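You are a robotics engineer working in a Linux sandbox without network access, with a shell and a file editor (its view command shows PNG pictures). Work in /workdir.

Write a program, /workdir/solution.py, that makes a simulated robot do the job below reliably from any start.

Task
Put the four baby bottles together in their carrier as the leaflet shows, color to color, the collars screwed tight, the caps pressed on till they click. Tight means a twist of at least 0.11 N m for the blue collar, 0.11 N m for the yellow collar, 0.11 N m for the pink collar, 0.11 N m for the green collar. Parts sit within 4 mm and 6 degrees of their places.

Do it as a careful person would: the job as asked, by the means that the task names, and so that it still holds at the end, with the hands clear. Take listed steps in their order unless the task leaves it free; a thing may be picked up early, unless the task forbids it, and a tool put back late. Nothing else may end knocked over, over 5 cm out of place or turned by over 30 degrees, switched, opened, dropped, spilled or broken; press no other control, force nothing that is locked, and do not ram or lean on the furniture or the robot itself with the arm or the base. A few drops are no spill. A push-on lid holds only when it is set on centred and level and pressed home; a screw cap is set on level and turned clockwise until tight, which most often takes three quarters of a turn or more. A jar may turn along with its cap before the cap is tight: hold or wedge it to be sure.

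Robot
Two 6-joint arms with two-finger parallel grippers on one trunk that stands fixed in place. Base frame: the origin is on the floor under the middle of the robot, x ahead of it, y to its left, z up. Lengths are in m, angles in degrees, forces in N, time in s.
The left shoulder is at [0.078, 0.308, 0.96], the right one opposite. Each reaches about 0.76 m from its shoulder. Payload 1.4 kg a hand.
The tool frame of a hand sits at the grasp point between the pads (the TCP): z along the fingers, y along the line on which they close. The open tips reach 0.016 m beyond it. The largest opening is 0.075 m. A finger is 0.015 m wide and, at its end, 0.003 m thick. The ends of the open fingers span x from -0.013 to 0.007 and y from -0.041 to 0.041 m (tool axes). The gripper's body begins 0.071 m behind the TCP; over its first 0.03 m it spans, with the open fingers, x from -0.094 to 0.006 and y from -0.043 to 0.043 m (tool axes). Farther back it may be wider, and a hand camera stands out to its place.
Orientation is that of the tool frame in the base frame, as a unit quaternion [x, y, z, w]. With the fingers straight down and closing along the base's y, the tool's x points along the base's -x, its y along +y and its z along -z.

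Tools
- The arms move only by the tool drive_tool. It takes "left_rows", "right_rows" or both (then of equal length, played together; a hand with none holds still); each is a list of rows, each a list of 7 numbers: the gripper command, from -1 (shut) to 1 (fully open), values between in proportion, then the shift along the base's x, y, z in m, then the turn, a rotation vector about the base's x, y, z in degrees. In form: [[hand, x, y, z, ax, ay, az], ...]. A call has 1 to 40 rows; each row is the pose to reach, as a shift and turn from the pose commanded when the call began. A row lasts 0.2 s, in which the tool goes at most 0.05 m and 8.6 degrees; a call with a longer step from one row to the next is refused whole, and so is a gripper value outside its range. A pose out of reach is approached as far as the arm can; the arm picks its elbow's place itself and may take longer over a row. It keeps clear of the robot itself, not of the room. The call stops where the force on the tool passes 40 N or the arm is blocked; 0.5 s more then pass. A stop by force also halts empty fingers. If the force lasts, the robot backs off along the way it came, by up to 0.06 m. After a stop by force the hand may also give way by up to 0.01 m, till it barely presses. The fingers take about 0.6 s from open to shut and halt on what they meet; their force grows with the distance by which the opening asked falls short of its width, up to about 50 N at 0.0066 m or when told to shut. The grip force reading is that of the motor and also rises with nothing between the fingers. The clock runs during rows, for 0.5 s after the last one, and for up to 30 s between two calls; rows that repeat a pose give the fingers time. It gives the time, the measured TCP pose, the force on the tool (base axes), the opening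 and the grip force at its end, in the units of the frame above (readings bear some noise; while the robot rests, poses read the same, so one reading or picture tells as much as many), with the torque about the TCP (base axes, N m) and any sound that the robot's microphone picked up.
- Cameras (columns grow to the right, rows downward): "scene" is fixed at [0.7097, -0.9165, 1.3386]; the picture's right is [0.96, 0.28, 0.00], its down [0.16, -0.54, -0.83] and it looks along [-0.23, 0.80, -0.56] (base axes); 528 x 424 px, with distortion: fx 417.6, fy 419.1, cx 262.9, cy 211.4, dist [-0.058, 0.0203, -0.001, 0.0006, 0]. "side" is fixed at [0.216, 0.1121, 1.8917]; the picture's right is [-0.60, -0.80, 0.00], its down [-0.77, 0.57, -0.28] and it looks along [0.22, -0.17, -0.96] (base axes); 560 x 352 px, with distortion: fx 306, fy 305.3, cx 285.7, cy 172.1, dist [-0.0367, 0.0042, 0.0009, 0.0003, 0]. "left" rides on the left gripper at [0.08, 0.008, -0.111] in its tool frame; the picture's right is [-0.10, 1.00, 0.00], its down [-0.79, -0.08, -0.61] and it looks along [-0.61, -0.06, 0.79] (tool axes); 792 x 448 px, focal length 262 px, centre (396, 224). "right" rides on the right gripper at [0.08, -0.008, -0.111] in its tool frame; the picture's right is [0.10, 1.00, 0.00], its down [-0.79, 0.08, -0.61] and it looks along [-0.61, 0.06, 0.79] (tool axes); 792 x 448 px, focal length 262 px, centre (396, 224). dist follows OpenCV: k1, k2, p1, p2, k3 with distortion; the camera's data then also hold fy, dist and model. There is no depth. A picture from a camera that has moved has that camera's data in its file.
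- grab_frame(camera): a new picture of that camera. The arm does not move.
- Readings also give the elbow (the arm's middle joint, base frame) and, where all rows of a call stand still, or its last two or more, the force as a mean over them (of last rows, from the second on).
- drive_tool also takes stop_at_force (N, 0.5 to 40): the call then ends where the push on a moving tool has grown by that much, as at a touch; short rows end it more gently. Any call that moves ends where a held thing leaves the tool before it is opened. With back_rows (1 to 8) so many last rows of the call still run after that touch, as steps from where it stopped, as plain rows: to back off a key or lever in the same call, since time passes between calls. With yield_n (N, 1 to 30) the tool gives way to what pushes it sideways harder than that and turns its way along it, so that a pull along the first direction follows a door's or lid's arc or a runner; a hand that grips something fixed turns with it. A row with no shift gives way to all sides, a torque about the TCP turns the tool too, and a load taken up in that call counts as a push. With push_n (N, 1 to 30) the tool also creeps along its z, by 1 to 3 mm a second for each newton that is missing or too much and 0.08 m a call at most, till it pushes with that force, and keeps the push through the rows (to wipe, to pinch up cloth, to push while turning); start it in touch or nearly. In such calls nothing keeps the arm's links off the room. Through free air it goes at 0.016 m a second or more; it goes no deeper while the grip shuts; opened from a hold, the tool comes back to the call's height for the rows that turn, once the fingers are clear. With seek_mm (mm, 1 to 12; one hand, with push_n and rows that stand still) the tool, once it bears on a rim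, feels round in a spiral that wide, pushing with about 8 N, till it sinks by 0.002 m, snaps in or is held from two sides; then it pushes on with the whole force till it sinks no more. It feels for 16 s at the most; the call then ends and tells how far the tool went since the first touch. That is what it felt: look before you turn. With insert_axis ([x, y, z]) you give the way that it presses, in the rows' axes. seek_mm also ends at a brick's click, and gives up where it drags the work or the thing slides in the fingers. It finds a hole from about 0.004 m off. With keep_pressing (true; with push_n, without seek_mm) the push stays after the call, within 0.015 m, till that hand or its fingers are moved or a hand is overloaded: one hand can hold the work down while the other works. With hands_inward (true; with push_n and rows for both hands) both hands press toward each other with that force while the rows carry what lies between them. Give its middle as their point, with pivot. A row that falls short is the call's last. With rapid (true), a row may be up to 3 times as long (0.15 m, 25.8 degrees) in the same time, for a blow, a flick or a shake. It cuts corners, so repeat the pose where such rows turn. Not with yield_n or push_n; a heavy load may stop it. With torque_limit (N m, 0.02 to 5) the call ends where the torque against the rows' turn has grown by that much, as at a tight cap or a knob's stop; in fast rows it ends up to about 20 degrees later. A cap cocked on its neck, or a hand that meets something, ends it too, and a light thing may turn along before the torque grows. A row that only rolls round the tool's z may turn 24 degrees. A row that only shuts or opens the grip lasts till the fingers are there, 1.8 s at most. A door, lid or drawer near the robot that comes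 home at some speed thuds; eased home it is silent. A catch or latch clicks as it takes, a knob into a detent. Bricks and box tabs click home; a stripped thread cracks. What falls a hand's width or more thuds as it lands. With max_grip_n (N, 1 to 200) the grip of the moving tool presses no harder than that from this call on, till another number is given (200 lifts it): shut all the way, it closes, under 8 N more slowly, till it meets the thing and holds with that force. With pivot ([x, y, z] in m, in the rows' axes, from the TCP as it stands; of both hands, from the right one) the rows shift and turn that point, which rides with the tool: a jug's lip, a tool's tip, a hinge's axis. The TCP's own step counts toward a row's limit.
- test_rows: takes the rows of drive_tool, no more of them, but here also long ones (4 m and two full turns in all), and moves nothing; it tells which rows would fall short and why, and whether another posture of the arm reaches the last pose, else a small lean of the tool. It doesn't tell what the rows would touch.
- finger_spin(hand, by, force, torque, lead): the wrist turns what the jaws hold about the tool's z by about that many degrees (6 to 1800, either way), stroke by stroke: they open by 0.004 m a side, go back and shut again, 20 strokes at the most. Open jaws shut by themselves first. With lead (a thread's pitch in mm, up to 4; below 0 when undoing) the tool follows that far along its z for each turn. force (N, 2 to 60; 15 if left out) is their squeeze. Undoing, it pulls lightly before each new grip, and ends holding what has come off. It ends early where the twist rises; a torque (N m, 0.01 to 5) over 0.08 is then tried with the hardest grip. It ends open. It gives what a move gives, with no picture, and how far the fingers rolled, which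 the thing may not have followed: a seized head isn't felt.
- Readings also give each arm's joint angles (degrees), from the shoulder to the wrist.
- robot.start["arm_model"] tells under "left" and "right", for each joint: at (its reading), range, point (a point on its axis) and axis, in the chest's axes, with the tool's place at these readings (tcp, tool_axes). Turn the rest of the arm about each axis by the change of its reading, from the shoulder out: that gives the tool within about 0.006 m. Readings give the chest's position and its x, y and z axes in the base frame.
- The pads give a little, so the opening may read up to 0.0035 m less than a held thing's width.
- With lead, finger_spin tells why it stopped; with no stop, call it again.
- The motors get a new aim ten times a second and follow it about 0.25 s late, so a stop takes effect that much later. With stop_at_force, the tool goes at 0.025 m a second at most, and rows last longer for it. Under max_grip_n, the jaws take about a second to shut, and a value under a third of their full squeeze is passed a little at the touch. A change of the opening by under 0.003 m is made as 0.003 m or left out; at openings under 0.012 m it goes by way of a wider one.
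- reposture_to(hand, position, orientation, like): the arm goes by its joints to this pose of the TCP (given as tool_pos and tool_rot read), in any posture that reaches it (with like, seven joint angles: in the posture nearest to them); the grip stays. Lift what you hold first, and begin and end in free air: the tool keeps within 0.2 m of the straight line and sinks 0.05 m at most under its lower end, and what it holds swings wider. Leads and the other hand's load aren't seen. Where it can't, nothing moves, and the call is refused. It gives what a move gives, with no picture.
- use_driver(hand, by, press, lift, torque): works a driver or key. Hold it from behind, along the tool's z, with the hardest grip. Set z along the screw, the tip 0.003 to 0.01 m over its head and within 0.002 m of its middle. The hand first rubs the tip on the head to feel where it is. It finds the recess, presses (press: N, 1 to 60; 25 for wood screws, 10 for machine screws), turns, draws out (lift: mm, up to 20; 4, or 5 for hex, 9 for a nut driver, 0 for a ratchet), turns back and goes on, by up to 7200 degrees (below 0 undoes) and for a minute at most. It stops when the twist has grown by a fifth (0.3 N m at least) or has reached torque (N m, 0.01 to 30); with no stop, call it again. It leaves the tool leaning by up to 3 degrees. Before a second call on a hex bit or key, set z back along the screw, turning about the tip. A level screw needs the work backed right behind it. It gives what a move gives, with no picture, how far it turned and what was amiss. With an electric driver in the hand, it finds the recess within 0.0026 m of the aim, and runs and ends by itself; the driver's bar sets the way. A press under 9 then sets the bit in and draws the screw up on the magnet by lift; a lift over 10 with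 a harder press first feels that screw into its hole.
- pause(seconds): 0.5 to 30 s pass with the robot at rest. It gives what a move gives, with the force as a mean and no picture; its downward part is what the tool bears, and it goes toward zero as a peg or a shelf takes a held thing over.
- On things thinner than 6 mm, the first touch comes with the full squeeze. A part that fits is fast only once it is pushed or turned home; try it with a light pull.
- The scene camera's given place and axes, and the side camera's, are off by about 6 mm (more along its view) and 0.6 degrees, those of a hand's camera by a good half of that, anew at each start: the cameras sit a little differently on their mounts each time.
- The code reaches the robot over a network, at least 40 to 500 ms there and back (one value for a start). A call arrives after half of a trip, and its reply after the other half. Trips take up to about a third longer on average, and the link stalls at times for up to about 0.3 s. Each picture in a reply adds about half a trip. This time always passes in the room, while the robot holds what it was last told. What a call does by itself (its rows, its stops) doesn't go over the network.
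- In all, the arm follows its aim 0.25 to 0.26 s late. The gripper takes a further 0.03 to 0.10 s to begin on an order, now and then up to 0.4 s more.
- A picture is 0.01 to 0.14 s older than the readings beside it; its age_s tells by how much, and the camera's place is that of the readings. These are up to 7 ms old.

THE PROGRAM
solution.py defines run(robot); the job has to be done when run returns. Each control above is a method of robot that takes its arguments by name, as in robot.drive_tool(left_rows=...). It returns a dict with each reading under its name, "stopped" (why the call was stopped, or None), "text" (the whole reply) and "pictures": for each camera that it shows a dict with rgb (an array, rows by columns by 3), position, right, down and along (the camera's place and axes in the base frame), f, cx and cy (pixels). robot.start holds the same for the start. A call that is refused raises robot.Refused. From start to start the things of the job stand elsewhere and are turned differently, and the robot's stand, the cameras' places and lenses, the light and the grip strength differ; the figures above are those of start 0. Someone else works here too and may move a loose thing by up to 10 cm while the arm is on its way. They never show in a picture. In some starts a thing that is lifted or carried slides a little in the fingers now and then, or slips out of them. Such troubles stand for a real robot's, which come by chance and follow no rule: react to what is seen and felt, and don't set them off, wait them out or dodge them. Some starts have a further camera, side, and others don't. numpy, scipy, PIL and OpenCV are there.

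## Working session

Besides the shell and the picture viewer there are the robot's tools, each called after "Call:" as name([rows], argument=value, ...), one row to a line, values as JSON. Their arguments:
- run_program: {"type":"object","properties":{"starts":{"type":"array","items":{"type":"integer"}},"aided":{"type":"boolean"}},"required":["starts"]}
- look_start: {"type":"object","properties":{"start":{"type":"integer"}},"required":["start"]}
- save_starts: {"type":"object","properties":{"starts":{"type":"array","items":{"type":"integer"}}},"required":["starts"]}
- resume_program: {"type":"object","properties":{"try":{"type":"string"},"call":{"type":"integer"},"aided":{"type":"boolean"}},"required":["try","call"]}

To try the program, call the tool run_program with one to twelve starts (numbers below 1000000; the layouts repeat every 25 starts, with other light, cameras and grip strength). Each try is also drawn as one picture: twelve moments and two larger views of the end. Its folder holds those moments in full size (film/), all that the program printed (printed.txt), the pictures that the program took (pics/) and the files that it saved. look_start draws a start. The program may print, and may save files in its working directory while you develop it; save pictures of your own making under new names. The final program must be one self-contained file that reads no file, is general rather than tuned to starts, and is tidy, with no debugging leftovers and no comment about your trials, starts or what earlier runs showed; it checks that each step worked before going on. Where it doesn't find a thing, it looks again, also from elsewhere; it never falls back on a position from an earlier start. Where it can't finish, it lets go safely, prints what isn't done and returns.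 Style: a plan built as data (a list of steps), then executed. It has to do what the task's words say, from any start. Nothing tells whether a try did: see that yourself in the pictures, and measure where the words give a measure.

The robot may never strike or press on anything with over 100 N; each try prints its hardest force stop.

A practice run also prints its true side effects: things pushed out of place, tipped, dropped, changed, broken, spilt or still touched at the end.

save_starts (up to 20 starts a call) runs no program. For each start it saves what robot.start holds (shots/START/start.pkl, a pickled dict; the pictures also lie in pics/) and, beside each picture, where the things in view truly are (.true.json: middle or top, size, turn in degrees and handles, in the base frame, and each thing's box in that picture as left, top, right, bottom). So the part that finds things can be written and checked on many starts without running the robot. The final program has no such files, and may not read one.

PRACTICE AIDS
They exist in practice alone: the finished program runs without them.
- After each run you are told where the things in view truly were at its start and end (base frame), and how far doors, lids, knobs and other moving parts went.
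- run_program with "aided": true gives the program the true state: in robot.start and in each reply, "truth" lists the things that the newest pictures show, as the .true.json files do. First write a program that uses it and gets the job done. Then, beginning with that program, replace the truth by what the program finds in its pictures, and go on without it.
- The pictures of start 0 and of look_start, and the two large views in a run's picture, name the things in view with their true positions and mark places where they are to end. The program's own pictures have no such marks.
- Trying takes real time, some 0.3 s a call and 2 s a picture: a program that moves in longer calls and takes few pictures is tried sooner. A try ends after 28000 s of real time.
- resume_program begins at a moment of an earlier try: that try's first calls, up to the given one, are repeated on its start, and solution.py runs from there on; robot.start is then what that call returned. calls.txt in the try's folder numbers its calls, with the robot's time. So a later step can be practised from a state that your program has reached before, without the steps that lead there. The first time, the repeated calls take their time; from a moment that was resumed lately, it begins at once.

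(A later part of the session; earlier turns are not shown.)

```bash
cd /workdir; cat src/a_base.py src/b_arm.py
```

```text
"""Assemble four baby bottles in their carrier with two arms and their hand cameras."""

from dataclasses import dataclass, field
from functools import cache
from itertools import combinations, islice, product
from operator import attrgetter, itemgetter

import cv2
import numpy as np
from scipy.cluster.hierarchy import DisjointSet
from scipy.linalg import block_diag
from scipy.ndimage import gaussian_filter
from scipy.spatial import ConvexHull, KDTree
from scipy.spatial.transform import Rotation

cv2.setNumThreads(1)

MM = 0.001
DEG = np.pi / 180
UP = np.array([0.0, 0.0, 1.0])


class Failed(Exception):
    """A step did not work."""


# ---------------------------------------------------------------- poses (4 x 4, batched)

def unit(v):
    v = np.asarray(v, float)
    return v / np.maximum(np.linalg.norm(v, axis=-1, keepdims=True), 1e-12)


def shift(x=0.0, y=0.0, z=0.0):
    x, y, z = np.broadcast_arrays(x, y, z)
    pose = np.tile(np.eye(4), x.shape + (1, 1))
    pose[..., 0, 3], pose[..., 1, 3], pose[..., 2, 3] = x, y, z
    return pose


def turn(axis, angle):
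    """Rotation about the coordinate axis 0, 1 or 2."""
    angle = np.asarray(angle, float)
    pose = np.tile(np.eye(4), angle.shape + (1, 1))
    i, j = (axis + 1) % 3, (axis + 2) % 3
    pose[..., i, i] = pose[..., j, j] = np.cos(angle)
    pose[..., j, i] = np.sin(angle)
    pose[..., i, j] = -np.sin(angle)
    return pose


def pose_of(position, rotvec=(0.0, 0.0, 0.0)):
    pose = np.eye(4)
    pose[:3, :3] = Rotation.from_rotvec(rotvec).as_matrix()
    pose[:3, 3] = position
    return pose


def invert(pose):
    out = np.array(pose)
    out[..., :3, :3] = np.swapaxes(pose[..., :3, :3], -1, -2)
    out[..., :3, 3] = -np.einsum("...ij,...j->...i", out[..., :3, :3], pose[..., :3, 3])
    return out


def apply(pose, points):
    return points @ np.swapaxes(pose[..., :3, :3], -1, -2) + (
        pose[:3, 3] if pose.ndim == 2 else pose[..., None, :3, 3])


def rotvec_of(matrix):
    return Rotation.from_matrix(matrix[..., :3, :3]).as_rotvec()


def nudged(pose, move=(0.0, 0.0, 0.0), rotvec=(0.0, 0.0, 0.0)):
    """The pose shifted, and turned about its own origin, in base axes."""
    out = pose.copy()
    out[:3, :3] = Rotation.from_rotvec(rotvec).as_matrix() @ pose[:3, :3]
    out[:3, 3] += move
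    return out


def angle_between(a, b):
    return float(np.arccos(np.clip(unit(a) @ unit(b), -1, 1)))


def skew(v):
    return np.cross(np.eye(3), v[..., None, :])


def tool_pose(position, yaw, pitch=0.0, roll=0.0):
    """Fingers down, then leaning by pitch toward the heading yaw, then rolled (degrees)."""
    return shift(*position) @ turn(2, yaw * DEG) @ turn(1, np.pi - pitch * DEG) @ turn(2, roll * DEG)


# ---------------------------------------------------------------- arm kinematics

JOINT_AXES = (2, 1, 1, 1, 0, 2)
LINKS = np.array([[0.02, 0, 0], [0, 0, 0.264], [-0.06, 0, 0.245], [0, 0, 0.074], [0, 0, 0],
                  [0.044, 0, 0.1663]])
JOINT_LOW = np.array([-148, -88, 2, -88, -88, -118]) * DEG
JOINT_HIGH = np.array([148, 118, 175, 88, 88, 118]) * DEG
LINK_MASS = (0.0, 1.2, 1.0, 0.45, 0.35, 0.7)
JOINT_FLEX = np.array([0, 0.053, 0.118, 0.278, 0.68, 0.1]) * DEG
JOINT_PLAY = np.array([0, 0.195, 0, 0.062, 0.025, 0.054]) * DEG
JOINT_LASH = np.array([0.116, 0.047, 0.066, 0.056, 0.05, 0.03]) * DEG


def chain(root, q):
    """Frames of the six joints and of the tool, shape (..., 7, 4, 4)."""
    pose, frames = root, []
    for j, axis in enumerate(JOINT_AXES):
        pose = pose @ turn(axis, q[..., j])
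        frames.append(pose)
        pose = pose @ shift(*LINKS[j])
    return np.stack(frames + [pose], axis=-3)


def forward(root, q):
    return chain(root, q)[..., 6, :, :]


def joint_lines(root, q):
    """Points and directions of the joint axes."""
    frames = chain(root, q)
    axes = np.stack([frames[..., j, :3, axis] for j, axis in enumerate(JOINT_AXES)], axis=-2)
    return frames[..., :6, :3, 3], axes


def inverse(root, pose):
    """Joint angles for tool poses, and how far they stay inside their ranges (< 0: no solution)."""
    pose = invert(root) @ pose
    wrist = pose[..., :3, 3] - pose[..., :3, :3] @ LINKS[5]
    q0 = np.arctan2(wrist[..., 1], wrist[..., 0])
    rest = turn(2, -q0) @ pose
    pitch = (np.arctan2(rest[..., 0, 2], rest[..., 2, 2]) + np.pi / 4) % (2 * np.pi) - np.pi / 4
    out = np.hypot(wrist[..., 0], wrist[..., 1]) - LINKS[0, 0] - LINKS[3, 2] * np.sin(pitch)
    up = wrist[..., 2] - LINKS[3, 2] * np.cos(pitch)
    upper, lower = np.linalg.norm(LINKS[1]), np.linalg.norm(LINKS[2])
    cosine = (out ** 2 + up ** 2 - upper ** 2 - lower ** 2) / (2 * upper * lower)
    bend = np.arccos(np.clip(cosine, -1, 1))
    q1 = np.arctan2(out, up) - np.arctan2(lower * np.sin(bend), upper + lower * np.cos(bend))
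    q2 = bend + np.arctan2(-LINKS[2, 0], LINKS[2, 2])
    q = np.stack([q0, q1, q2, pitch - q1 - q2, np.arcsin(np.clip(-rest[..., 1, 2], -1, 1)),
                  np.arctan2(rest[..., 1, 0], rest[..., 1, 1])], axis=-1)
    room = np.minimum(q - JOINT_LOW, JOINT_HIGH - q).min(-1)
    return q, np.minimum(room, np.where(cosine > 1, 1 - cosine, bend / 4))


def gravity_sag(root, q):
    """How far the joints give under the arm's own weight, unseen by the motors."""
    frames = chain(root, q)
    points, axes = joint_lines(root, q)
    middles = (frames[..., :6, :3, 3] + frames[..., 1:, :3, 3]) / 2
    torque = np.zeros(q.shape)
    for link, mass in enumerate(LINK_MASS):
        moment = np.cross(middles[..., link:link + 1, :] - points, -9.81 * mass * UP)
        torque += (moment * axes).sum(-1) * (np.arange(6) <= link)
    return JOINT_FLEX * torque + JOINT_PLAY * np.tanh(torque / 0.03)


# ---------------------------------------------------------------- one arm with its camera

FULL_OPEN = 0.075
CAMERA_PLACE = np.array([0.08045, 0.0079, -0.11075])
FOOT_LEAN = -0.83 * DEG
FRICTION_LAG = np.array([0.28, 0.65, 0.6, 0.38, 0.36, 0.38]) * DEG


@dataclass
class View:
    """A hand camera's picture, with the joint angles (less their offsets) and the camera's pose."""
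    arm: "Arm"
    rgb: np.ndarray
    focal: float
    centre: np.ndarray
    angles: np.ndarray
    opening: float
    pose: np.ndarray = None
    cache: dict = field(default_factory=dict)

    def project(self, points):
        local = apply(invert(self.pose), points)
        return local[..., :2] / np.maximum(local[..., 2:], 1e-3) * self.focal + self.centre

    def rays(self, pixels):
        flat = (pixels - self.centre) / self.focal
        return unit(np.concatenate([flat, np.ones_like(flat[..., :1])], -1) @ self.pose[:3, :3].T)

    @property
    def eye(self):
        return self.pose[:3, 3]

    @property
    def tool(self):
        return self.pose @ invert(self.arm.mount)


def camera_pose(picture):
    axes = np.array([picture["right"], picture["down"], picture["along"]]).T
    return pose_of(picture["position"], rotvec_of(axes))


class Arm:
    """Moves an arm through true joint angles, making up for offsets, sag and friction."""

    def __init__(self, robot, name):
        self.robot, self.name = robot, name
        self.side = 1 if name == "left" else -1
        model = robot.start["arm_model"][name]
        chest = np.round(robot.start["chest position"], 3)
        self.nominal_root = pose_of(chest + [*model["point"][0][:2], model["point"][1][2]])
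        self.middle = np.array([0.42, 0.3 * self.side, 0.85])
        reading = inverse(self.nominal_root, tool_pose(self.middle, 0))[0]
        self.middle_angles = reading + gravity_sag(self.nominal_root, reading)
        self.grip, self.load, self.hold = 1.0, None, None
        self.note(robot.start)
        self.command = self.reading.copy()
        tool = pose_of(robot.start[name + "_tool_pos"], rotvec_of(np.array(model["tool_axes"]).T))
        camera = camera_pose(robot.start["pictures"][name])
        self.nominal_mount = invert(tool) @ camera
        self.nominal_mount[:3, 3] = CAMERA_PLACE * [1, self.side, 1]
        self.camera_slip = (tool @ self.nominal_mount)[:3, 3] - camera[:3, 3]
        self.set_errors(np.zeros(18))
        self.lag = np.stack([np.zeros(6), FRICTION_LAG], 1)
        self.lag_spread = np.tile(np.diag([0.3 * DEG, 0.12 * DEG]) ** 2, (6, 1, 1))

    def set_errors(self, errors):
        """Joint offsets, shift and turn of the camera, shift and turn of the arm's foot.

        In the middle of the workspace the tool's position reads right but for the foot's shift."""
        self.offset = errors[:6].copy()
        self.mount = self.nominal_mount @ pose_of(errors[6:9], errors[9:12])
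        root = nudged(self.nominal_root, rotvec=errors[15:] + [0, FOOT_LEAN, 0])
        miss = self.middle - forward(root, self.middle_angles + self.offset)[:3, 3]
        self.root = nudged(root, miss + errors[12:15])

    def note(self, reply):
        """Take over the readings of a reply."""
        angles = np.delete(reply[self.name + "_joint angles"], 2) - np.array([0, 0, 0, 0, 90, 0])
        coarse = angles * DEG * [-self.side, 1, 1, 1, -self.side, -self.side]
        pose = forward(self.nominal_root, coarse)
        pose[:3, 3] = reply[self.name + "_tool_pos"]
        fine = inverse(self.nominal_root, pose)[0]
        self.reading = fine if np.abs(fine - coarse).max() < 0.3 * DEG else coarse
        self.opening = reply[self.name + "_gripper_width"]
        self.force = np.array(reply[self.name + "_ft_force"])
        self.reply = reply

    @property
    def q(self):
        """The true joint angles."""
        return (self.reading + self.offset + gravity_sag(self.root, self.reading)
                - JOINT_LASH * self.friction_state())

    @property
    def pose(self):
        return forward(self.root, self.q)

    def solve(self, pose):
        """True joint angles for tool poses, and the room that their readings leave."""
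        q, room = inverse(self.root, pose)
        reading = q - self.offset
        limits = np.minimum(reading - JOINT_LOW, JOINT_HIGH - reading).min(-1) - 1.5 * DEG
        return q, np.minimum(room, limits)

    def camera_at(self, angles):
        return forward(self.root, angles + self.offset) @ self.mount

    def look(self):
        picture = self.robot.grab_frame(camera=self.name)["pictures"][self.name]
        tool = nudged(camera_pose(picture), self.camera_slip) @ invert(self.nominal_mount)
        reading = inverse(self.nominal_root, tool)[0]
        if np.abs(reading - self.reading).max() < 3 * DEG:
            self.reading = reading
        centre = np.array([picture["cx"], picture["cy"]]) - 0.5
        return View(self, np.asarray(picture["rgb"]), picture["f"], centre, self.q - self.offset,
                    self.opening, self.pose @ self.mount)

    def send(self, commands, grips=None, **options):
        """Play commanded joint angles as rows."""
        grips = np.broadcast_to(self.grip if grips is None else grips, len(commands))
        commands = np.clip(commands, JOINT_LOW + 0.8 * DEG, JOINT_HIGH - 0.8 * DEG)
        poses = forward(self.nominal_root, commands)
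        first = 0
        while first < len(poses):
            base = forward(self.nominal_root, self.command)
            part = poses[first:first + 40]
            turns = rotvec_of(part @ invert(base))
            wide = np.flatnonzero(np.linalg.norm(turns, axis=1) > 165 * DEG)
            count = wide[0] if len(wide) else len(part)
            rows = np.c_[grips[first:first + count], part[:count, :3, 3] - base[:3, 3],
                         turns[:count] / DEG]
            self.note(self.robot.drive_tool(**{self.name + "_rows": rows.tolist()}, **options))
            first += count
            self.command, self.grip = np.array(commands[first - 1]), float(rows[-1, 0])
            if self.reply["stopped"] or "out of reach" in self.reply["text"]:
                self.lose_command()
                return False
        return True

    def lose_command(self):
        """After a call that set its own aim, the command lies about where the arm rests."""
        self.command = self.reading + self.lag[:, 0]
        self.lag_spread[:, 0, 0] += (0.5 * DEG) ** 2

    def friction_state(self):
        """Where each command lies in its joint's dead band, from -1 to 1."""
        return np.clip((self.command - self.reading - self.lag[:, 0]) / self.lag[:, 1], -1, 1)

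    def paced(self, path, speed):
        """Sample a joint path row by row, easing in and out."""
        path = np.asarray(path)
        fine = np.concatenate([np.linspace(a, b, 12, endpoint=False)
                               for a, b in zip(path[:-1], path[1:])] + [path[-1:]])
        poses = forward(self.root, fine)
        metres = np.linalg.norm(np.diff(poses[:, :3, 3], axis=0), axis=1)
        radians = np.linalg.norm(rotvec_of(poses[1:] @ invert(poses[:-1])), axis=1)
        joints = np.abs(np.diff(fine, axis=0)).max(1)
        rows = np.max([metres / 0.04, radians / (6.8 * DEG), joints / (11 * DEG)], 0) / speed
        along = np.r_[0, np.cumsum(rows + 1e-9)]
        count = int(np.ceil(along[-1] + 1.0))
        weights = np.minimum(1, 0.4 * np.minimum(np.arange(count) + 1.5, count - np.arange(count)))
        while along[-1] > weights.sum():
            weights = np.insert(weights, len(weights) // 2, 1.0)
        marks = np.cumsum(weights) / weights.sum() * along[-1]
        return np.stack([np.interp(marks, along, fine[:, j]) for j in range(6)], 1)

    def follow(self, path, speed=1.0, grip=None, learn=True, hold=1):
        """Go through true joint angles; each command leads its joint by the friction's lag."""
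        wanted = self.paced([self.q, *path], speed)
        wanted = wanted - self.offset - gravity_sag(self.root, wanted)
        state, commands = self.friction_state(), []
        before = self.reading - JOINT_LASH * state
        run = np.zeros(6)
        for angles in wanted:
            step = angles - before
            state = np.clip(state + step / (0.08 * DEG), -1, 1)
            run = np.where(run * step >= 0, run + step, step)
            commands.append(angles + self.lag[:, 0] + (self.lag[:, 1] + JOINT_LASH) * state)
            before = angles
        done = self.send(self.spaced(commands + commands[-1:] * hold), grip)
        if done and learn:
            self.learn_lag(np.where(np.abs(run) > 0.4 * DEG, state, 0),
                           np.abs(wanted[-1] - wanted[0]).max())
        return done

    def spaced(self, commands):
        """Split steps that are too long for one row."""
        out, before = [], self.command
        for command in commands:
            a, b = forward(self.root, np.array([before, command]))
            parts = max(np.linalg.norm(b[:3, 3] - a[:3, 3]) / 0.049,
                        np.linalg.norm(rotvec_of(b @ invert(a))) / (8.4 * DEG))
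            parts = 1 if parts <= 1 else int(np.ceil(parts * 1.2))
            out += list(np.linspace(before, command, parts + 1)[1:])
            before = command
        return out

    def learn_lag(self, direction, travel):
        """Kalman update of each joint's bias and friction from where it came to rest."""
        seen = self.command - self.reading
        for j in range(6):
            self.lag_spread[j] += np.diag([0.12 * DEG, 0.04 * DEG]) ** 2 * min(2, 0.15 + 3 * travel)
            h = np.array([1.0, direction[j]])
            miss = seen[j] - self.lag[j] @ h
            if abs(direction[j]) == 1 and abs(miss) < 2.5 * DEG:
                gain = self.lag_spread[j] @ h / (h @ self.lag_spread[j] @ h + (0.06 * DEG) ** 2)
                self.lag[j] += gain * miss
                self.lag_spread[j] -= np.outer(gain, h @ self.lag_spread[j])
        self.lag[:, 1] = np.clip(self.lag[:, 1], 0.4 * FRICTION_LAG, 2.2 * FRICTION_LAG)

    def line(self, goal, start=None):
        """Joint path of a straight move of the tool."""
        start = self.pose if start is None else start
        move, spin = goal[:3, 3] - start[:3, 3], rotvec_of(goal @ invert(start))
        count = int(max(np.linalg.norm(move) / 0.015, np.linalg.norm(spin) / (5 * DEG))) + 1
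        poses = np.array([nudged(start, move * t, spin * t) for t in np.arange(1, count + 1) / count])
        path, room = self.solve(poses)
        if room[-1] < 0 or room.min() < -1.5 * DEG:
            raise Failed("a straight move leaves the arm's reach")
        return list(path)

    def slide(self, goal, speed=0.5, **options):
        return self.follow(self.line(goal), speed, **options)

    def settle(self, goal, tolerance=0.7 * MM, tries=4, onward=None):
        """Come to rest on a pose: joints that are off take a short run-up to break their friction."""
        target = self.solve(goal)[0]
        points, axes = joint_lines(self.root, target)
        levers = np.linalg.norm(np.cross(axes, goal[:3, 3] - points), axis=1) + 0.03
        heading = np.zeros(6) if onward is None else self.solve(onward)[0] - target
        for _ in range(tries):
            miss = target - self.q
            error = (goal[:3, 3] - self.pose[:3, 3]) * [1, 1, 0.5]
            if np.linalg.norm(error) < tolerance and np.abs(miss).max() < 0.6 * DEG:
                break
            off = np.abs(miss) * levers > 0.35 * tolerance
            way = np.sign(np.where(np.abs(heading) > 0.3 * DEG, heading, miss))
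            run_up = np.where(off & (miss * way < 0.6 * DEG), target - way * 0.6 * DEG, self.q)
            final = np.where(off, target, self.q)
            self.rows_through([run_up, (run_up + 3 * final) / 4, final], np.where(off, way, 0))
        return goal[:3, 3] - self.pose[:3, 3]

    def rows_through(self, path, way):
        """One row for each set of angles; the joints with a way end moving that way."""
        wanted = np.array(path) - self.offset - gravity_sag(self.root, np.array(path))
        first = np.where(np.abs(wanted[0] - self.reading) > 0.02 * DEG,
                         np.sign(wanted[0] - self.reading), way)
        commands = [np.where(way == 0, self.command, angles + self.lag[:, 0] + self.lag[:, 1] * lead)
                    for angles, lead in zip(wanted, [first] + [way] * len(path))]
        if self.send(self.spaced(commands[:1] + commands + commands[-1:])):
            self.learn_lag(way, 0.0)
```

```bash
cd /workdir; cat src/c_calib.py src/d_shapes.py src/e_fit.py
```

```text
# ---------------------------------------------------------------- self-calibration from the survey

ARM_PRIOR = np.r_[np.array([0.4, 0.4, 0.6, 3, 1.5, 2]) * DEG,
                  np.repeat([3.2 * MM, 0.25 * DEG, 1 * MM, 0.25 * DEG], 3)]
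VIEW_PRIOR = np.repeat([0.2 * MM, 0.05 * DEG], 3)


def keypoints(view):
    """Pixels, descriptors and pixel noise of features, found in a stereographic projection."""
    def to_pixels(points):
        flat = (points - [460, 324]) / 420
        widening = 1 / np.maximum(1 - (flat ** 2).sum(-1, keepdims=True) / 4, 0.05)
        return flat * widening * view.focal + view.centre

    lookup = to_pixels(np.stack(np.meshgrid(np.arange(920), np.arange(648)), -1)).astype(np.float32)
    grey = cv2.remap(cv2.cvtColor(view.rgb, cv2.COLOR_RGB2GRAY), lookup, None, cv2.INTER_CUBIC,
                     borderMode=cv2.BORDER_REPLICATE)
    free = cv2.remap(1 - own_hand_mask(view, margin=14), lookup, None, cv2.INTER_NEAREST)
    sift = cv2.SIFT_create(1800, contrastThreshold=0.01, enable_precise_upscale=True)
    points, words = sift.detectAndCompute(grey, cv2.erode(free, np.ones((5, 5))))
    if len(points) < 2:
        return np.zeros((2, 2)), np.zeros((2, 128), np.float32), np.ones(2)
    return (to_pixels(np.array([p.pt for p in points])), np.sqrt(words / words.sum(1, keepdims=True)),
            np.array([np.hypot(0.4, 0.06 * p.size) for p in points]))


def matching(view_a, keys_a, view_b, keys_b):
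    """Index pairs of features that look alike and agree on one motion between the views."""
    alike = keys_a[1] @ keys_b[1].T
    a, b = np.arange(len(alike)), alike.argmax(1)
    best, mutual = alike[a, b], alike.argmax(0)[b] == a
    alike[a, b] = 0
    keep = mutual & (1 - best < 0.6 * (1 - alike.max(1)))
    a, b = a[keep], b[keep]
    across = unit(np.cross(view_a.rays(keys_a[0][a]), view_b.eye - view_a.eye))
    keep = np.abs((across * view_b.rays(keys_b[0][b])).sum(1)) < 0.3
    a, b = a[keep], b[keep]
    if len(a) < 14:
        return []
    inliers = cv2.findEssentialMat((keys_a[0][a] - view_a.centre) / view_a.focal,
                                   (keys_b[0][b] - view_b.centre) / view_b.focal,
                                   np.eye(3), cv2.RANSAC, 0.99, 1.0 / view_a.focal)[1]
    if inliers is None or inliers.sum() < 12:
        return []
    return zip(a[inliers[:, 0] > 0], b[inliers[:, 0] > 0])


def nearest_point(eyes, rays):
    """The point nearest to a bundle of rays."""
    across = np.eye(3) - rays[:, :, None] * rays[:, None, :]
    return np.linalg.solve(across.sum(0) + 1e-9 * np.eye(3), np.einsum("nij,nj->i", across, eyes))


def feature_tracks(views):
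    """Scene points, and their sightings as rows of view, point, column, row and noise."""
    keys = [keypoints(view) for view in views]
    groups = DisjointSet()
    for i, j in combinations(range(len(views)), 2):
        for a, b in matching(views[i], keys[i], views[j], keys[j]):
            groups.add((i, a))
            groups.add((j, b))
            groups.merge((i, a), (j, b))
    points, sightings = [], []
    for track in map(sorted, groups.subsets()):
        eyes = np.array([views[i].eye for i, _ in track])
        rays = np.array([views[i].rays(keys[i][0][k]) for i, k in track])
        if len(dict(track)) < len(track) or (rays @ rays.T).min() > np.cos(8 * DEG):
            continue
        point = nearest_point(eyes, rays)
        if ((point - eyes) * rays).sum(1).min() > 0.08 and point[0] > 0.15 and point @ point < 6:
            sightings += [(i, len(points), *keys[i][0][k], keys[i][2][k]) for i, k in track]
            points.append(point)
    if len(points) < 100:
        raise Failed("the survey shows too little to calibrate the arms")
    return np.array(points), np.array(sightings)


def pose_sensitivity(view):
    """Shift and turn of a camera for each of its arm's errors (see Arm.set_errors)."""
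    arm = view.arm
    points, axes = joint_lines(arm.root, view.angles + arm.offset)
    middle_points, middle_axes = joint_lines(arm.root, arm.middle_angles + arm.offset)
    moves = np.cross(axes, view.eye - points) - np.cross(middle_axes, arm.middle - middle_points)
    foot = np.eye(6)
    foot[:3, 3:] = -skew(view.eye - arm.middle)
    return np.c_[np.c_[moves, axes].T, np.kron(np.eye(2), view.pose[:3, :3]), foot]


def pixel_sensitivity(poses, points):
    """Points in the picture plane, and their change with a shift of the points."""
    local = np.einsum("...ji,...j->...i", poses[..., :3, :3], points - poses[..., :3, 3])
    depth = np.maximum(local[..., 2:], 0.01)
    flat = local[..., :2] / depth
    slopes = np.concatenate([np.broadcast_to(np.eye(2), flat.shape + (2,)), -flat[..., None]], -1)
    return flat, slopes / depth[..., None] @ np.swapaxes(poses[..., :3, :3], -1, -2)


def calibrate(arms, views):
    """Bundle adjustment for the arms' joint offsets, camera mounts and feet; returns the scene points."""
    points, sightings = feature_tracks(views)
    seen_in, seen = sightings[:, 0].astype(int), sightings[:, 1].astype(int)
    focal = np.array([view.focal for view in views])[seen_in, None]
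    target = (sightings[:, 2:4] - np.array([view.centre for view in views])[seen_in]) / focal
    count, shared = len(views), 18 * len(arms)
    prior = np.r_[np.tile(ARM_PRIOR, len(arms)), np.tile(VIEW_PRIOR, count)] ** -2.0
    values = np.zeros(len(prior))
    for step in range(45):
        basis = np.c_[np.zeros((6 * count, shared)), np.eye(6 * count)]
        for i, view in enumerate(views):
            first = 18 * arms.index(view.arm)
            basis[6 * i:6 * i + 6, first:first + 18] = pose_sensitivity(view)
        poses = np.array([view.pose for view in views])[seen_in]
        flat, by_point = pixel_sensitivity(poses, points[seen])
        miss = (flat - target) * focal / sightings[:, 4:]
        size = np.linalg.norm(miss, axis=1, keepdims=True)
        weight = 1 / np.sqrt(1 + (size / max(1.0, 30 * 0.8 ** step)) ** 2)
        miss, by_point = miss * weight, by_point * (weight * focal / sightings[:, 4:])[..., None]
        by_pose = np.concatenate([-by_point, by_point @ skew(points[seen] - poses[:, :3, 3])], 2)
        point_block = np.tile(np.eye(3), (len(points), 1, 1))
        point_pull, pose_pull = np.zeros((len(points), 3)), np.zeros((count, 6))
        pose_block, mixed = np.zeros((count, 6, 6)), np.zeros((len(points), count, 6, 3))
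        np.add.at(point_block, seen, by_point.transpose(0, 2, 1) @ by_point)
        np.add.at(pose_block, seen_in, by_pose.transpose(0, 2, 1) @ by_pose)
        np.add.at(point_pull, seen, np.einsum("nki,nk->ni", by_point, miss))
        np.add.at(pose_pull, seen_in, np.einsum("nki,nk->ni", by_pose, miss))
        mixed[seen, seen_in] = by_pose.transpose(0, 2, 1) @ by_point
        mixed, spread = mixed.reshape(len(points), -1, 3), np.linalg.inv(point_block)
        carried = mixed @ spread
        normal = block_diag(*pose_block) - np.tensordot(carried, mixed, ([0, 2], [0, 2]))
        pull = pose_pull.ravel() - np.einsum("nij,nj->i", carried, point_pull)
        DEBUG.update(S=normal, g=pull, B=basis, v0=values.copy())
        normal = basis.T @ normal @ basis + np.diag(prior)
        change = -np.linalg.solve(normal, basis.T @ pull + prior * values)
        points -= np.einsum("nij,nj->ni", spread, point_pull + (basis @ change) @ mixed)
        values += change
        for arm, own in zip(arms, values[:shared].reshape(-1, 18)):
            arm.set_errors(own)
        for view, own in zip(views, values[shared:].reshape(-1, 6)):
            view.pose = nudged(view.arm.camera_at(view.angles), own[:3], own[3:])
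    DEBUG.update(values=values, cov=np.linalg.inv(normal), size=size[:, 0], seen_in=seen_in, seen=seen)
    if np.median(size) > 1.5:
        raise Failed("the arms' calibration does not fit the survey")
    return points[np.bincount(seen, size[:, 0] < 1.5, len(points)) >= 3]


# ---------------------------------------------------------------- solid shapes

class Lathe:
    """A body of revolution about z. Its section runs from the bottom over the outside to the top,
    as rows of radius, height (mm) and whether that ring shows as an edge."""

    CELL = 0.5 * MM
    RIM = 0.065

    def __init__(self, section):
        section = np.array(section, float)
        self.corners, self.shows = section[:, :2] * MM, section[:, 2] > 0
        self.radius, self.height = self.corners.max(0)
        self.middle = np.array([0, 0, self.height / 2])
        self.reach = np.hypot(self.radius, self.height / 2)
        steps = np.roll(self.corners, -1, 0) - self.corners
        self.normals = unit(steps[:, ::-1] * [1, -1])
        counts = np.ceil(np.linalg.norm(steps, axis=1) / (3 * MM)).astype(int)
        counts[(self.corners[:, 0] == 0) & (steps[:, 0] == 0)] = 0
        self.face = np.repeat(np.arange(len(steps)), counts)
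        share = np.concatenate([(np.arange(n) + 0.5) / max(n, 1) for n in counts])
        self.skin = self.corners[self.face] + share[:, None] * steps[self.face]
        grid = np.stack(np.meshgrid(np.arange(0, self.radius + self.RIM, self.CELL),
                                    np.arange(-self.RIM, self.height + self.RIM, self.CELL),
                                    indexing="ij"), -1)
        offsets, steps = grid[:, :, None] - self.corners[counts > 0], steps[counts > 0]
        along = np.clip((offsets * steps).sum(-1) / (steps ** 2).sum(-1), 0, 1)
        self.field = np.linalg.norm(offsets - along[..., None] * steps, axis=-1).min(-1)
        inside = np.zeros(self.field.shape, np.uint8)
        polygon = (self.corners + [0, self.RIM])[:, ::-1] / self.CELL
        cv2.fillPoly(inside, [np.round(16 * polygon).astype(np.int32)], 1, shift=4)
        self.field[inside > 0] *= -1

    def distance(self, points):
        i = np.hypot(points[..., 0], points[..., 1]) / self.CELL + 0.5
        j = (points[..., 2] + self.RIM) / self.CELL + 0.5
        rows, columns = self.field.shape
        return self.field[np.minimum(i, rows - 1).astype(int), np.clip(j, 0, columns - 1).astype(int)]

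    @staticmethod
    def spun(section, angle):
        """Points of the section, turned about the axis."""
        return np.stack(np.broadcast_arrays(section[..., 0] * np.cos(angle),
                                            section[..., 0] * np.sin(angle), section[..., 1]), -1)

    @cache
    def surface(self, spacing):
        """Points spread over the surface, and their normals."""
        points, normals = [], []
        for k in range(0, len(self.skin), max(1, round(spacing / (3 * MM)))):
            angles = np.linspace(0, 2 * np.pi, int(6.3 * self.skin[k, 0] / spacing) + 2, endpoint=False) + k
            points.append(self.spun(self.skin[k], angles))
            normals.append(self.spun(self.normals[self.face[k]], angles))
        return np.concatenate(points), np.concatenate(normals)

    def contour(self, eye):
        """Points and directions of the edges and outlines that face an eye."""
        angle = np.linspace(0, 2 * np.pi, 40, endpoint=False)[:, None]
        rings = self.spun(self.corners, angle)
        facing = [((eye - rings) * self.spun(normals, angle)).sum(-1) > 0
                  for normals in (self.normals, np.roll(self.normals, 1, 0))]
        shown = (facing[0] != facing[1]) | (facing[0] & self.shows)
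        shown &= (self.corners[:, 0] > 10 * MM) | (np.arange(40)[:, None] % 2 == 0)
        rings = rings[shown & (self.corners[:, 0] > 0)]
        points, directions = [rings], [unit(np.cross(UP, rings))]
        normals = self.normals[self.face]
        cosine = ((self.skin - [0, eye[2]]) * normals).sum(1) / (
            normals[:, 0] * np.hypot(eye[0], eye[1]) + 1e-12)
        limb = np.abs(cosine) < 1
        for side in (-1, 1):
            angle = np.arctan2(eye[1], eye[0]) + side * np.arccos(cosine[limb])
            points.append(self.spun(self.skin[limb], angle))
            directions.append(self.spun(normals[limb, ::-1] * [-1, 1], angle))
        return np.concatenate(points), np.concatenate(directions)


class Tray:
    """A rectangular plate (mm) with a row of like bodies standing on it."""

    def __init__(self, size, body=None, places=()):
        self.half = np.array(size) * MM / 2
        self.body, self.places = body, np.reshape(places, (-1, 3)) * MM
        self.middle = self.half * UP
        self.reach = np.linalg.norm(self.half)
        corners = np.array([[-1, -1, 2], [1, -1, 2], [1, 1, 2], [-1, 1, 2]]) * self.half
        steps = np.roll(corners, -1, 0) - corners
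        counts = (np.linalg.norm(steps, axis=1) / (6 * MM)).astype(int)
        self.rim = np.concatenate([corner + step * (np.arange(n)[:, None] + 0.5) / n
                                   for corner, step, n in zip(corners, steps, counts)])
        self.along = np.repeat(unit(steps), counts, 0)

    def distance(self, points):
        beyond = np.abs(points - self.middle) - self.half
        out = np.linalg.norm(np.maximum(beyond, 0), axis=-1) + np.minimum(beyond.max(-1), 0)
        for place in self.places:
            out = np.minimum(out, self.body.distance(points - place))
        return out

    @cache
    def surface(self, spacing):
        x, y = (np.linspace(-h, h, int(2 * h / spacing) + 2) for h in self.half[:2] - 2 * MM)
        top = np.stack(np.meshgrid(x, y, 2 * self.half[2]), -1).reshape(-1, 3)
        points, normals = [top, self.rim], [np.tile(UP, (len(top), 1)), np.cross(self.along, UP)]
        for place in self.places:
            more = self.body.surface(min(spacing, 7 * MM))
            points.append(more[0] + place)
            normals.append(more[1])
        return np.concatenate(points), np.concatenate(normals)

    def contour(self, eye):
        near = ((eye - self.rim) * np.cross(self.along, UP)).sum(1) > 0
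        points, directions = [self.rim, self.rim[near] * [1, 1, 0]], [self.along, self.along[near]]
        for place in self.places:
            more = self.body.contour(eye - place)
            points.append(more[0] + place)
            directions.append(more[1])
        return np.concatenate(points), np.concatenate(directions)


WELL = Lathe([(27.5, 0, 0), (31.7, 0, 0), (31.7, 17, 1), (31.7, 27, 1), (31.5, 30, 1), (28.5, 30, 1), (27.5, 27, 0)])
SHAPES = {
    "bottle": Lathe([(0, 0, 0), (24.3, 0, 0), (25.9, 1.4, 1), (26.4, 67.6, 1), (26.4, 86.2, 1), (25.7, 90.3, 0),
                     (23.3, 96.4, 0), (18.7, 103.1, 0), (18.5, 117.7, 1), (16.2, 117.7, 1), (16.1, 20, 0), (0, 20, 0)]),
    "tube": Lathe([(0, 0, 0), (3.8, 0, 1), (3.8, 68.3, 0), (8.8, 79.7, 0), (14.3, 91.7, 0), (14.2, 99.2, 0),
                   (18, 99.3, 1), (18.1, 101.6, 1), (9.8, 101.6, 0), (9.8, 111.8, 1), (8, 114, 1), (0, 114, 0)]),
    "nipple": Lathe([(0, 0, 0), (17.5, 0, 1), (17.8, 2.5, 1), (13.7, 2.6, 1), (13.8, 10.2, 0), (12.5, 17.2, 0),
                     (8.3, 23.5, 0), (5.3, 28.4, 0), (5.3, 37.6, 0), (3.4, 41, 0), (0, 42, 0)]),
    "collar": Lathe([(19.5, 0, 1), (24.4, 0, 1), (24.4, 12.2, 0), (21.4, 13.1, 0), (21.7, 17.1, 0), (21.2, 18.8, 1),
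                     (14.3, 18.8, 1), (14.3, 17, 0), (19.5, 17, 0)]),
    "cap": Lathe([(22, 0, 1), (23.8, 0, 1), (23, 20, 0), (21.4, 40, 0), (19.3, 45.4, 0), (17.8, 47.6, 1), (0, 50, 0),
                  (0, 44, 0), (17, 42, 0)]),
    "carrier": Tray((330, 90, 6), WELL, [(x, 0, 6) for x in (-123, -41, 41, 123)]),
    "board": Tray((320, 240, 9)),
    "leaflet": Tray((420, 300, 2)),
    "peg": Lathe([(0, 0, 0), (9, 0, 0), (9, 45, 1), (4.5, 45, 1), (4.5, 2, 0), (0, 2, 0)]),
}
PEG_PLACES = shift(np.array([-113, -38, 38, 113]) * MM, -74 * MM, 9 * MM)
PARTS = ("bottle", "tube", "nipple", "collar", "cap")


@dataclass(eq=False)
class Thing:
    """A part or a piece of the workplace, with its pose (origin at the middle of its foot)."""
    kind: str
    colour: str
    pose: np.ndarray = None
    worth: float = 0.0

    @property
    def shape(self):
        return SHAPES[self.kind]

    @property
    def middle(self):
        return apply(self.pose, self.shape.middle)

    @property
    def tilt(self):
        return angle_between(self.pose[:3, 2], UP)

    def __str__(self):
        return f"{self.colour} {self.kind}"


# ---------------------------------------------------------------- the hand (tool axes)

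def block(*levels):
    """Corners of a convex block, from levels of z, x from, x to, y from and y to (mm)."""
    return MM * np.array([(x, y, level[0]) for level in levels for x in level[1:3] for y in level[3:]])


FINGER = (block((16.5, -5.5, 6.3, 0, 2.5), (-12, -30, 6.3, 0, 8)),
          block((-12, -30, 6.3, 0, 8), (-38, -54, 6.3, 0, 19)),
          block((-38, -54, 6.3, 0, 19), (-52, -88, 6.3, 0, 24), (-70, -88, 6.3, 0, 24)))
PALM = (block((-62, -94, 6.3, -38, 38), (-88, -94, 6.3, -44, 44)),
        block((-88, -96, -14, -30, 30), (-195, -74, -14, -30, 30)))
LENS = (block((-106, 70, 101, -19, 19), (-136, 70, 101, -19, 19)),
        block((-119, -14, 70, -12, 12), (-127, -14, 70, -12, 12)))
BLOCK_PLANES = [np.unique(ConvexHull(corners).equations.round(6), axis=0) for corners in FINGER + PALM]


def hand_hides(view, points, margin=2 * MM):
    """Whether the hand lies between its own camera and the points."""
    eye, ends = view.arm.mount[:3, 3], apply(invert(view.tool), points)
    hidden = np.zeros(len(points), bool)
    for k, planes in enumerate(BLOCK_PLANES):
        for side in (-1, 1) if k < len(FINGER) else (1,):
            normals = planes[:, :3] * [1, side, 1]
            room = margin - planes[:, 3] + planes[:, 1] * view.opening / 2 * (k < len(FINGER))
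            room, rate = room - normals @ eye, (ends - eye) @ normals.T + 1e-12
            enter = np.where(rate < 0, room / rate, 0).max(1)
            hidden |= enter < np.where(rate > 0, room / rate, 1).min(1).clip(max=1)
    return hidden


def own_hand_mask(view, margin):
    """The pixels that the camera's own hand covers, and so many more around them."""
    mask = np.zeros(view.rgb.shape[:2], np.uint8)
    fingers = [(corners + [0, view.opening / 2, 0]) * [1, side, 1] for corners in FINGER for side in (-1, 1)]
    for corners in fingers + list(PALM):
        pixels = view.project(apply(view.tool, corners)).clip(-5000, 5000)
        cv2.fillConvexPoly(mask, cv2.convexHull(np.round(pixels).astype(np.int32)), 1)
    return cv2.dilate(mask, np.ones((2 * margin + 1, 2 * margin + 1), np.uint8))


# ---------------------------------------------------------------- fitting shapes to edges

EDGE_COLOURS = np.array([[0.25, 0.4, 0.15], [0.9, -0.9, 0], [0.35, 0.35, -0.7]], np.float32)


def sample(image, pixels):
    """Interpolated values of a picture at pixels of shape (n, m, 2)."""
    return cv2.remap(image, pixels.astype(np.float32), None, cv2.INTER_LINEAR,
                     borderMode=cv2.BORDER_REPLICATE)


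def blocked(thing, eye, points, margin):
    """Whether a thing lies between an eye and the points."""
    hidden = np.zeros(len(points), bool)
    back = invert(thing.pose)
    points = apply(back, points)
    rays = unit(apply(back, eye) - points)
    to_middle = thing.shape.middle - points
    nearest = (to_middle * rays).sum(1)
    chord = (thing.shape.reach + 2 * MM) ** 2 - (to_middle ** 2).sum(1) + nearest ** 2
    chord = np.sqrt(np.maximum(chord, 0))
    near = np.flatnonzero((chord > 0) & (nearest + chord > 2 * MM))
    if len(near):
        first = np.maximum(nearest - chord, 2 * MM + 2 * max(margin, 0))[near]
        steps = first[:, None] + (nearest[near] + chord[near] - first)[:, None] * np.linspace(0, 1, 36) ** 1.4
        path = points[near, None] + rays[near, None] * steps[..., None]
        hidden[near] = thing.shape.distance(path).min(1) < margin
    return hidden


def in_sight(view, points, others=()):
    """Whether points lie in the picture, hidden neither by the hand nor by other things."""
    pixels = view.project(points)
    seen = (pixels > 4).all(1) & (pixels < 2 * view.centre - 4).all(1)
    seen[seen] = ~hand_hides(view, points[seen])
    for other in others:
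        seen[seen] = ~blocked(other, view.eye, points[seen], 0.6 * MM)
    return seen


def in_the_way(view, thing, others):
    """The other things that may hide some of a thing."""
    ray = thing.middle - view.eye
    found = []
    for other in others:
        if other is not thing and other.pose is not None and other.kind != "board":
            share = np.clip((other.middle - view.eye) @ ray / (ray @ ray), 0, 1)
            apart = np.linalg.norm(view.eye + share * ray - other.middle)
            if apart < other.shape.reach + share * thing.shape.reach:
                found.append(other)
    return found


def visible_contour(view, thing, others):
    """Points and directions (the thing's axes) of the edges that a view shows."""
    points, directions = thing.shape.contour(apply(invert(thing.pose), view.eye))
    world = apply(thing.pose, points)
    seen = in_sight(view, world, in_the_way(view, thing, others))
    seen[seen] = ~blocked(thing, view.eye, world[seen], -0.45 * MM)
    return points[seen], directions[seen]


def edge_offsets(view, pixels, normals, spread):
    """Distance along each normal to the likeliest edge, and that edge's contrast."""
    if "smooth" not in view.cache:
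        view.cache["smooth"] = cv2.GaussianBlur(view.rgb, (0, 0), 0.6)
    half = int(2 * spread + 2.5)
    steps = np.arange(-half, half + 1)
    lines = pixels[:, None] + normals[:, None] * steps[:, None]
    sideways = 1.3 * normals[:, None, ::-1] * [1, -1]
    colours = sum(sample(view.cache["smooth"], lines + k * sideways).astype(np.float32)
                  for k in (-1, 0, 1)) / 3
    contrast = np.linalg.norm((colours[:, 2:] - colours[:, :-2]) @ EDGE_COLOURS.T, axis=2)
    contrast /= colours.mean((1, 2))[:, None] + 25
    before, here, after = contrast[:, :-2], contrast[:, 1:-1], contrast[:, 2:]
    offsets = steps[2:-2] + 0.5 * (after - before) / np.maximum(2 * here - before - after, 1e-6)
    peaks = np.where((here >= before) & (here > after), here, 0)
    best = (np.sqrt(peaks) * np.exp(-0.5 * (offsets / spread) ** 2)).argmax(1)
    rows = np.arange(len(best))
    return offsets[rows, best].clip(-half, half), peaks[rows, best]


@dataclass
class Fit:
    """A fitted pose, the share of its edges that the pictures bear out, and its uncertainty."""
    pose: np.ndarray
    support: float
    edges: int
    spread: np.ndarray


def fit_edges(thing, views, others, leeway, slack=3.0, rounds=8):
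    """Move a thing until its edges lie on those in the pictures.

    leeway: how far its middle and its turn (base axes) may stray; slack: search range in pixels."""
    start, moved = thing.pose, Thing(thing.kind, thing.colour, thing.pose)
    others = [other for other in others if other is not thing]
    prior = np.linalg.inv(leeway) if np.ndim(leeway) == 2 else np.diag(np.asarray(leeway) ** -2.0)
    for k, spread in enumerate(np.geomspace(slack, 1.0, rounds)):
        if k % 3 == 0:
            contours = [visible_contour(view, moved, others) for view in views]
        middle = moved.middle
        normal, backed, count = prior.copy(), 0.0, 0
        pull = -prior @ np.r_[middle - thing.middle, rotvec_of(moved.pose @ invert(start))]
        for view, (points, directions) in zip(views, contours):
            if not len(points):
                continue
            points = apply(moved.pose, points)
            flat, slopes = pixel_sensitivity(view.pose, points)
            along = np.einsum("nij,nj->ni", slopes, directions @ moved.pose[:3, :3].T)
            across = unit(along)[:, ::-1] * [1, -1]
            offsets, contrast = edge_offsets(view, flat * view.focal + view.centre, across, spread)
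            by_shift = np.einsum("ni,nij->nj", across, slopes) * view.focal
            rows = np.c_[by_shift, np.cross(points - middle, by_shift)]
            clear = contrast ** 2 / (contrast ** 2 + 0.06 ** 2)
            weight = clear / (1 + (offsets / (0.6 * spread)) ** 2)
            normal += (rows.T * weight) @ rows
            pull += rows.T @ (weight * offsets)
            backed += (clear * np.exp(-0.5 * (offsets / 0.8) ** 2)).sum()
            count += len(points)
        step = np.linalg.solve(normal, pull)
        moved.pose = shift(*(middle + step[:3])) @ pose_of((0, 0, 0), step[3:]) @ shift(*-middle) @ moved.pose
    return Fit(moved.pose, backed / max(count, 1), count, np.linalg.inv(normal))
```

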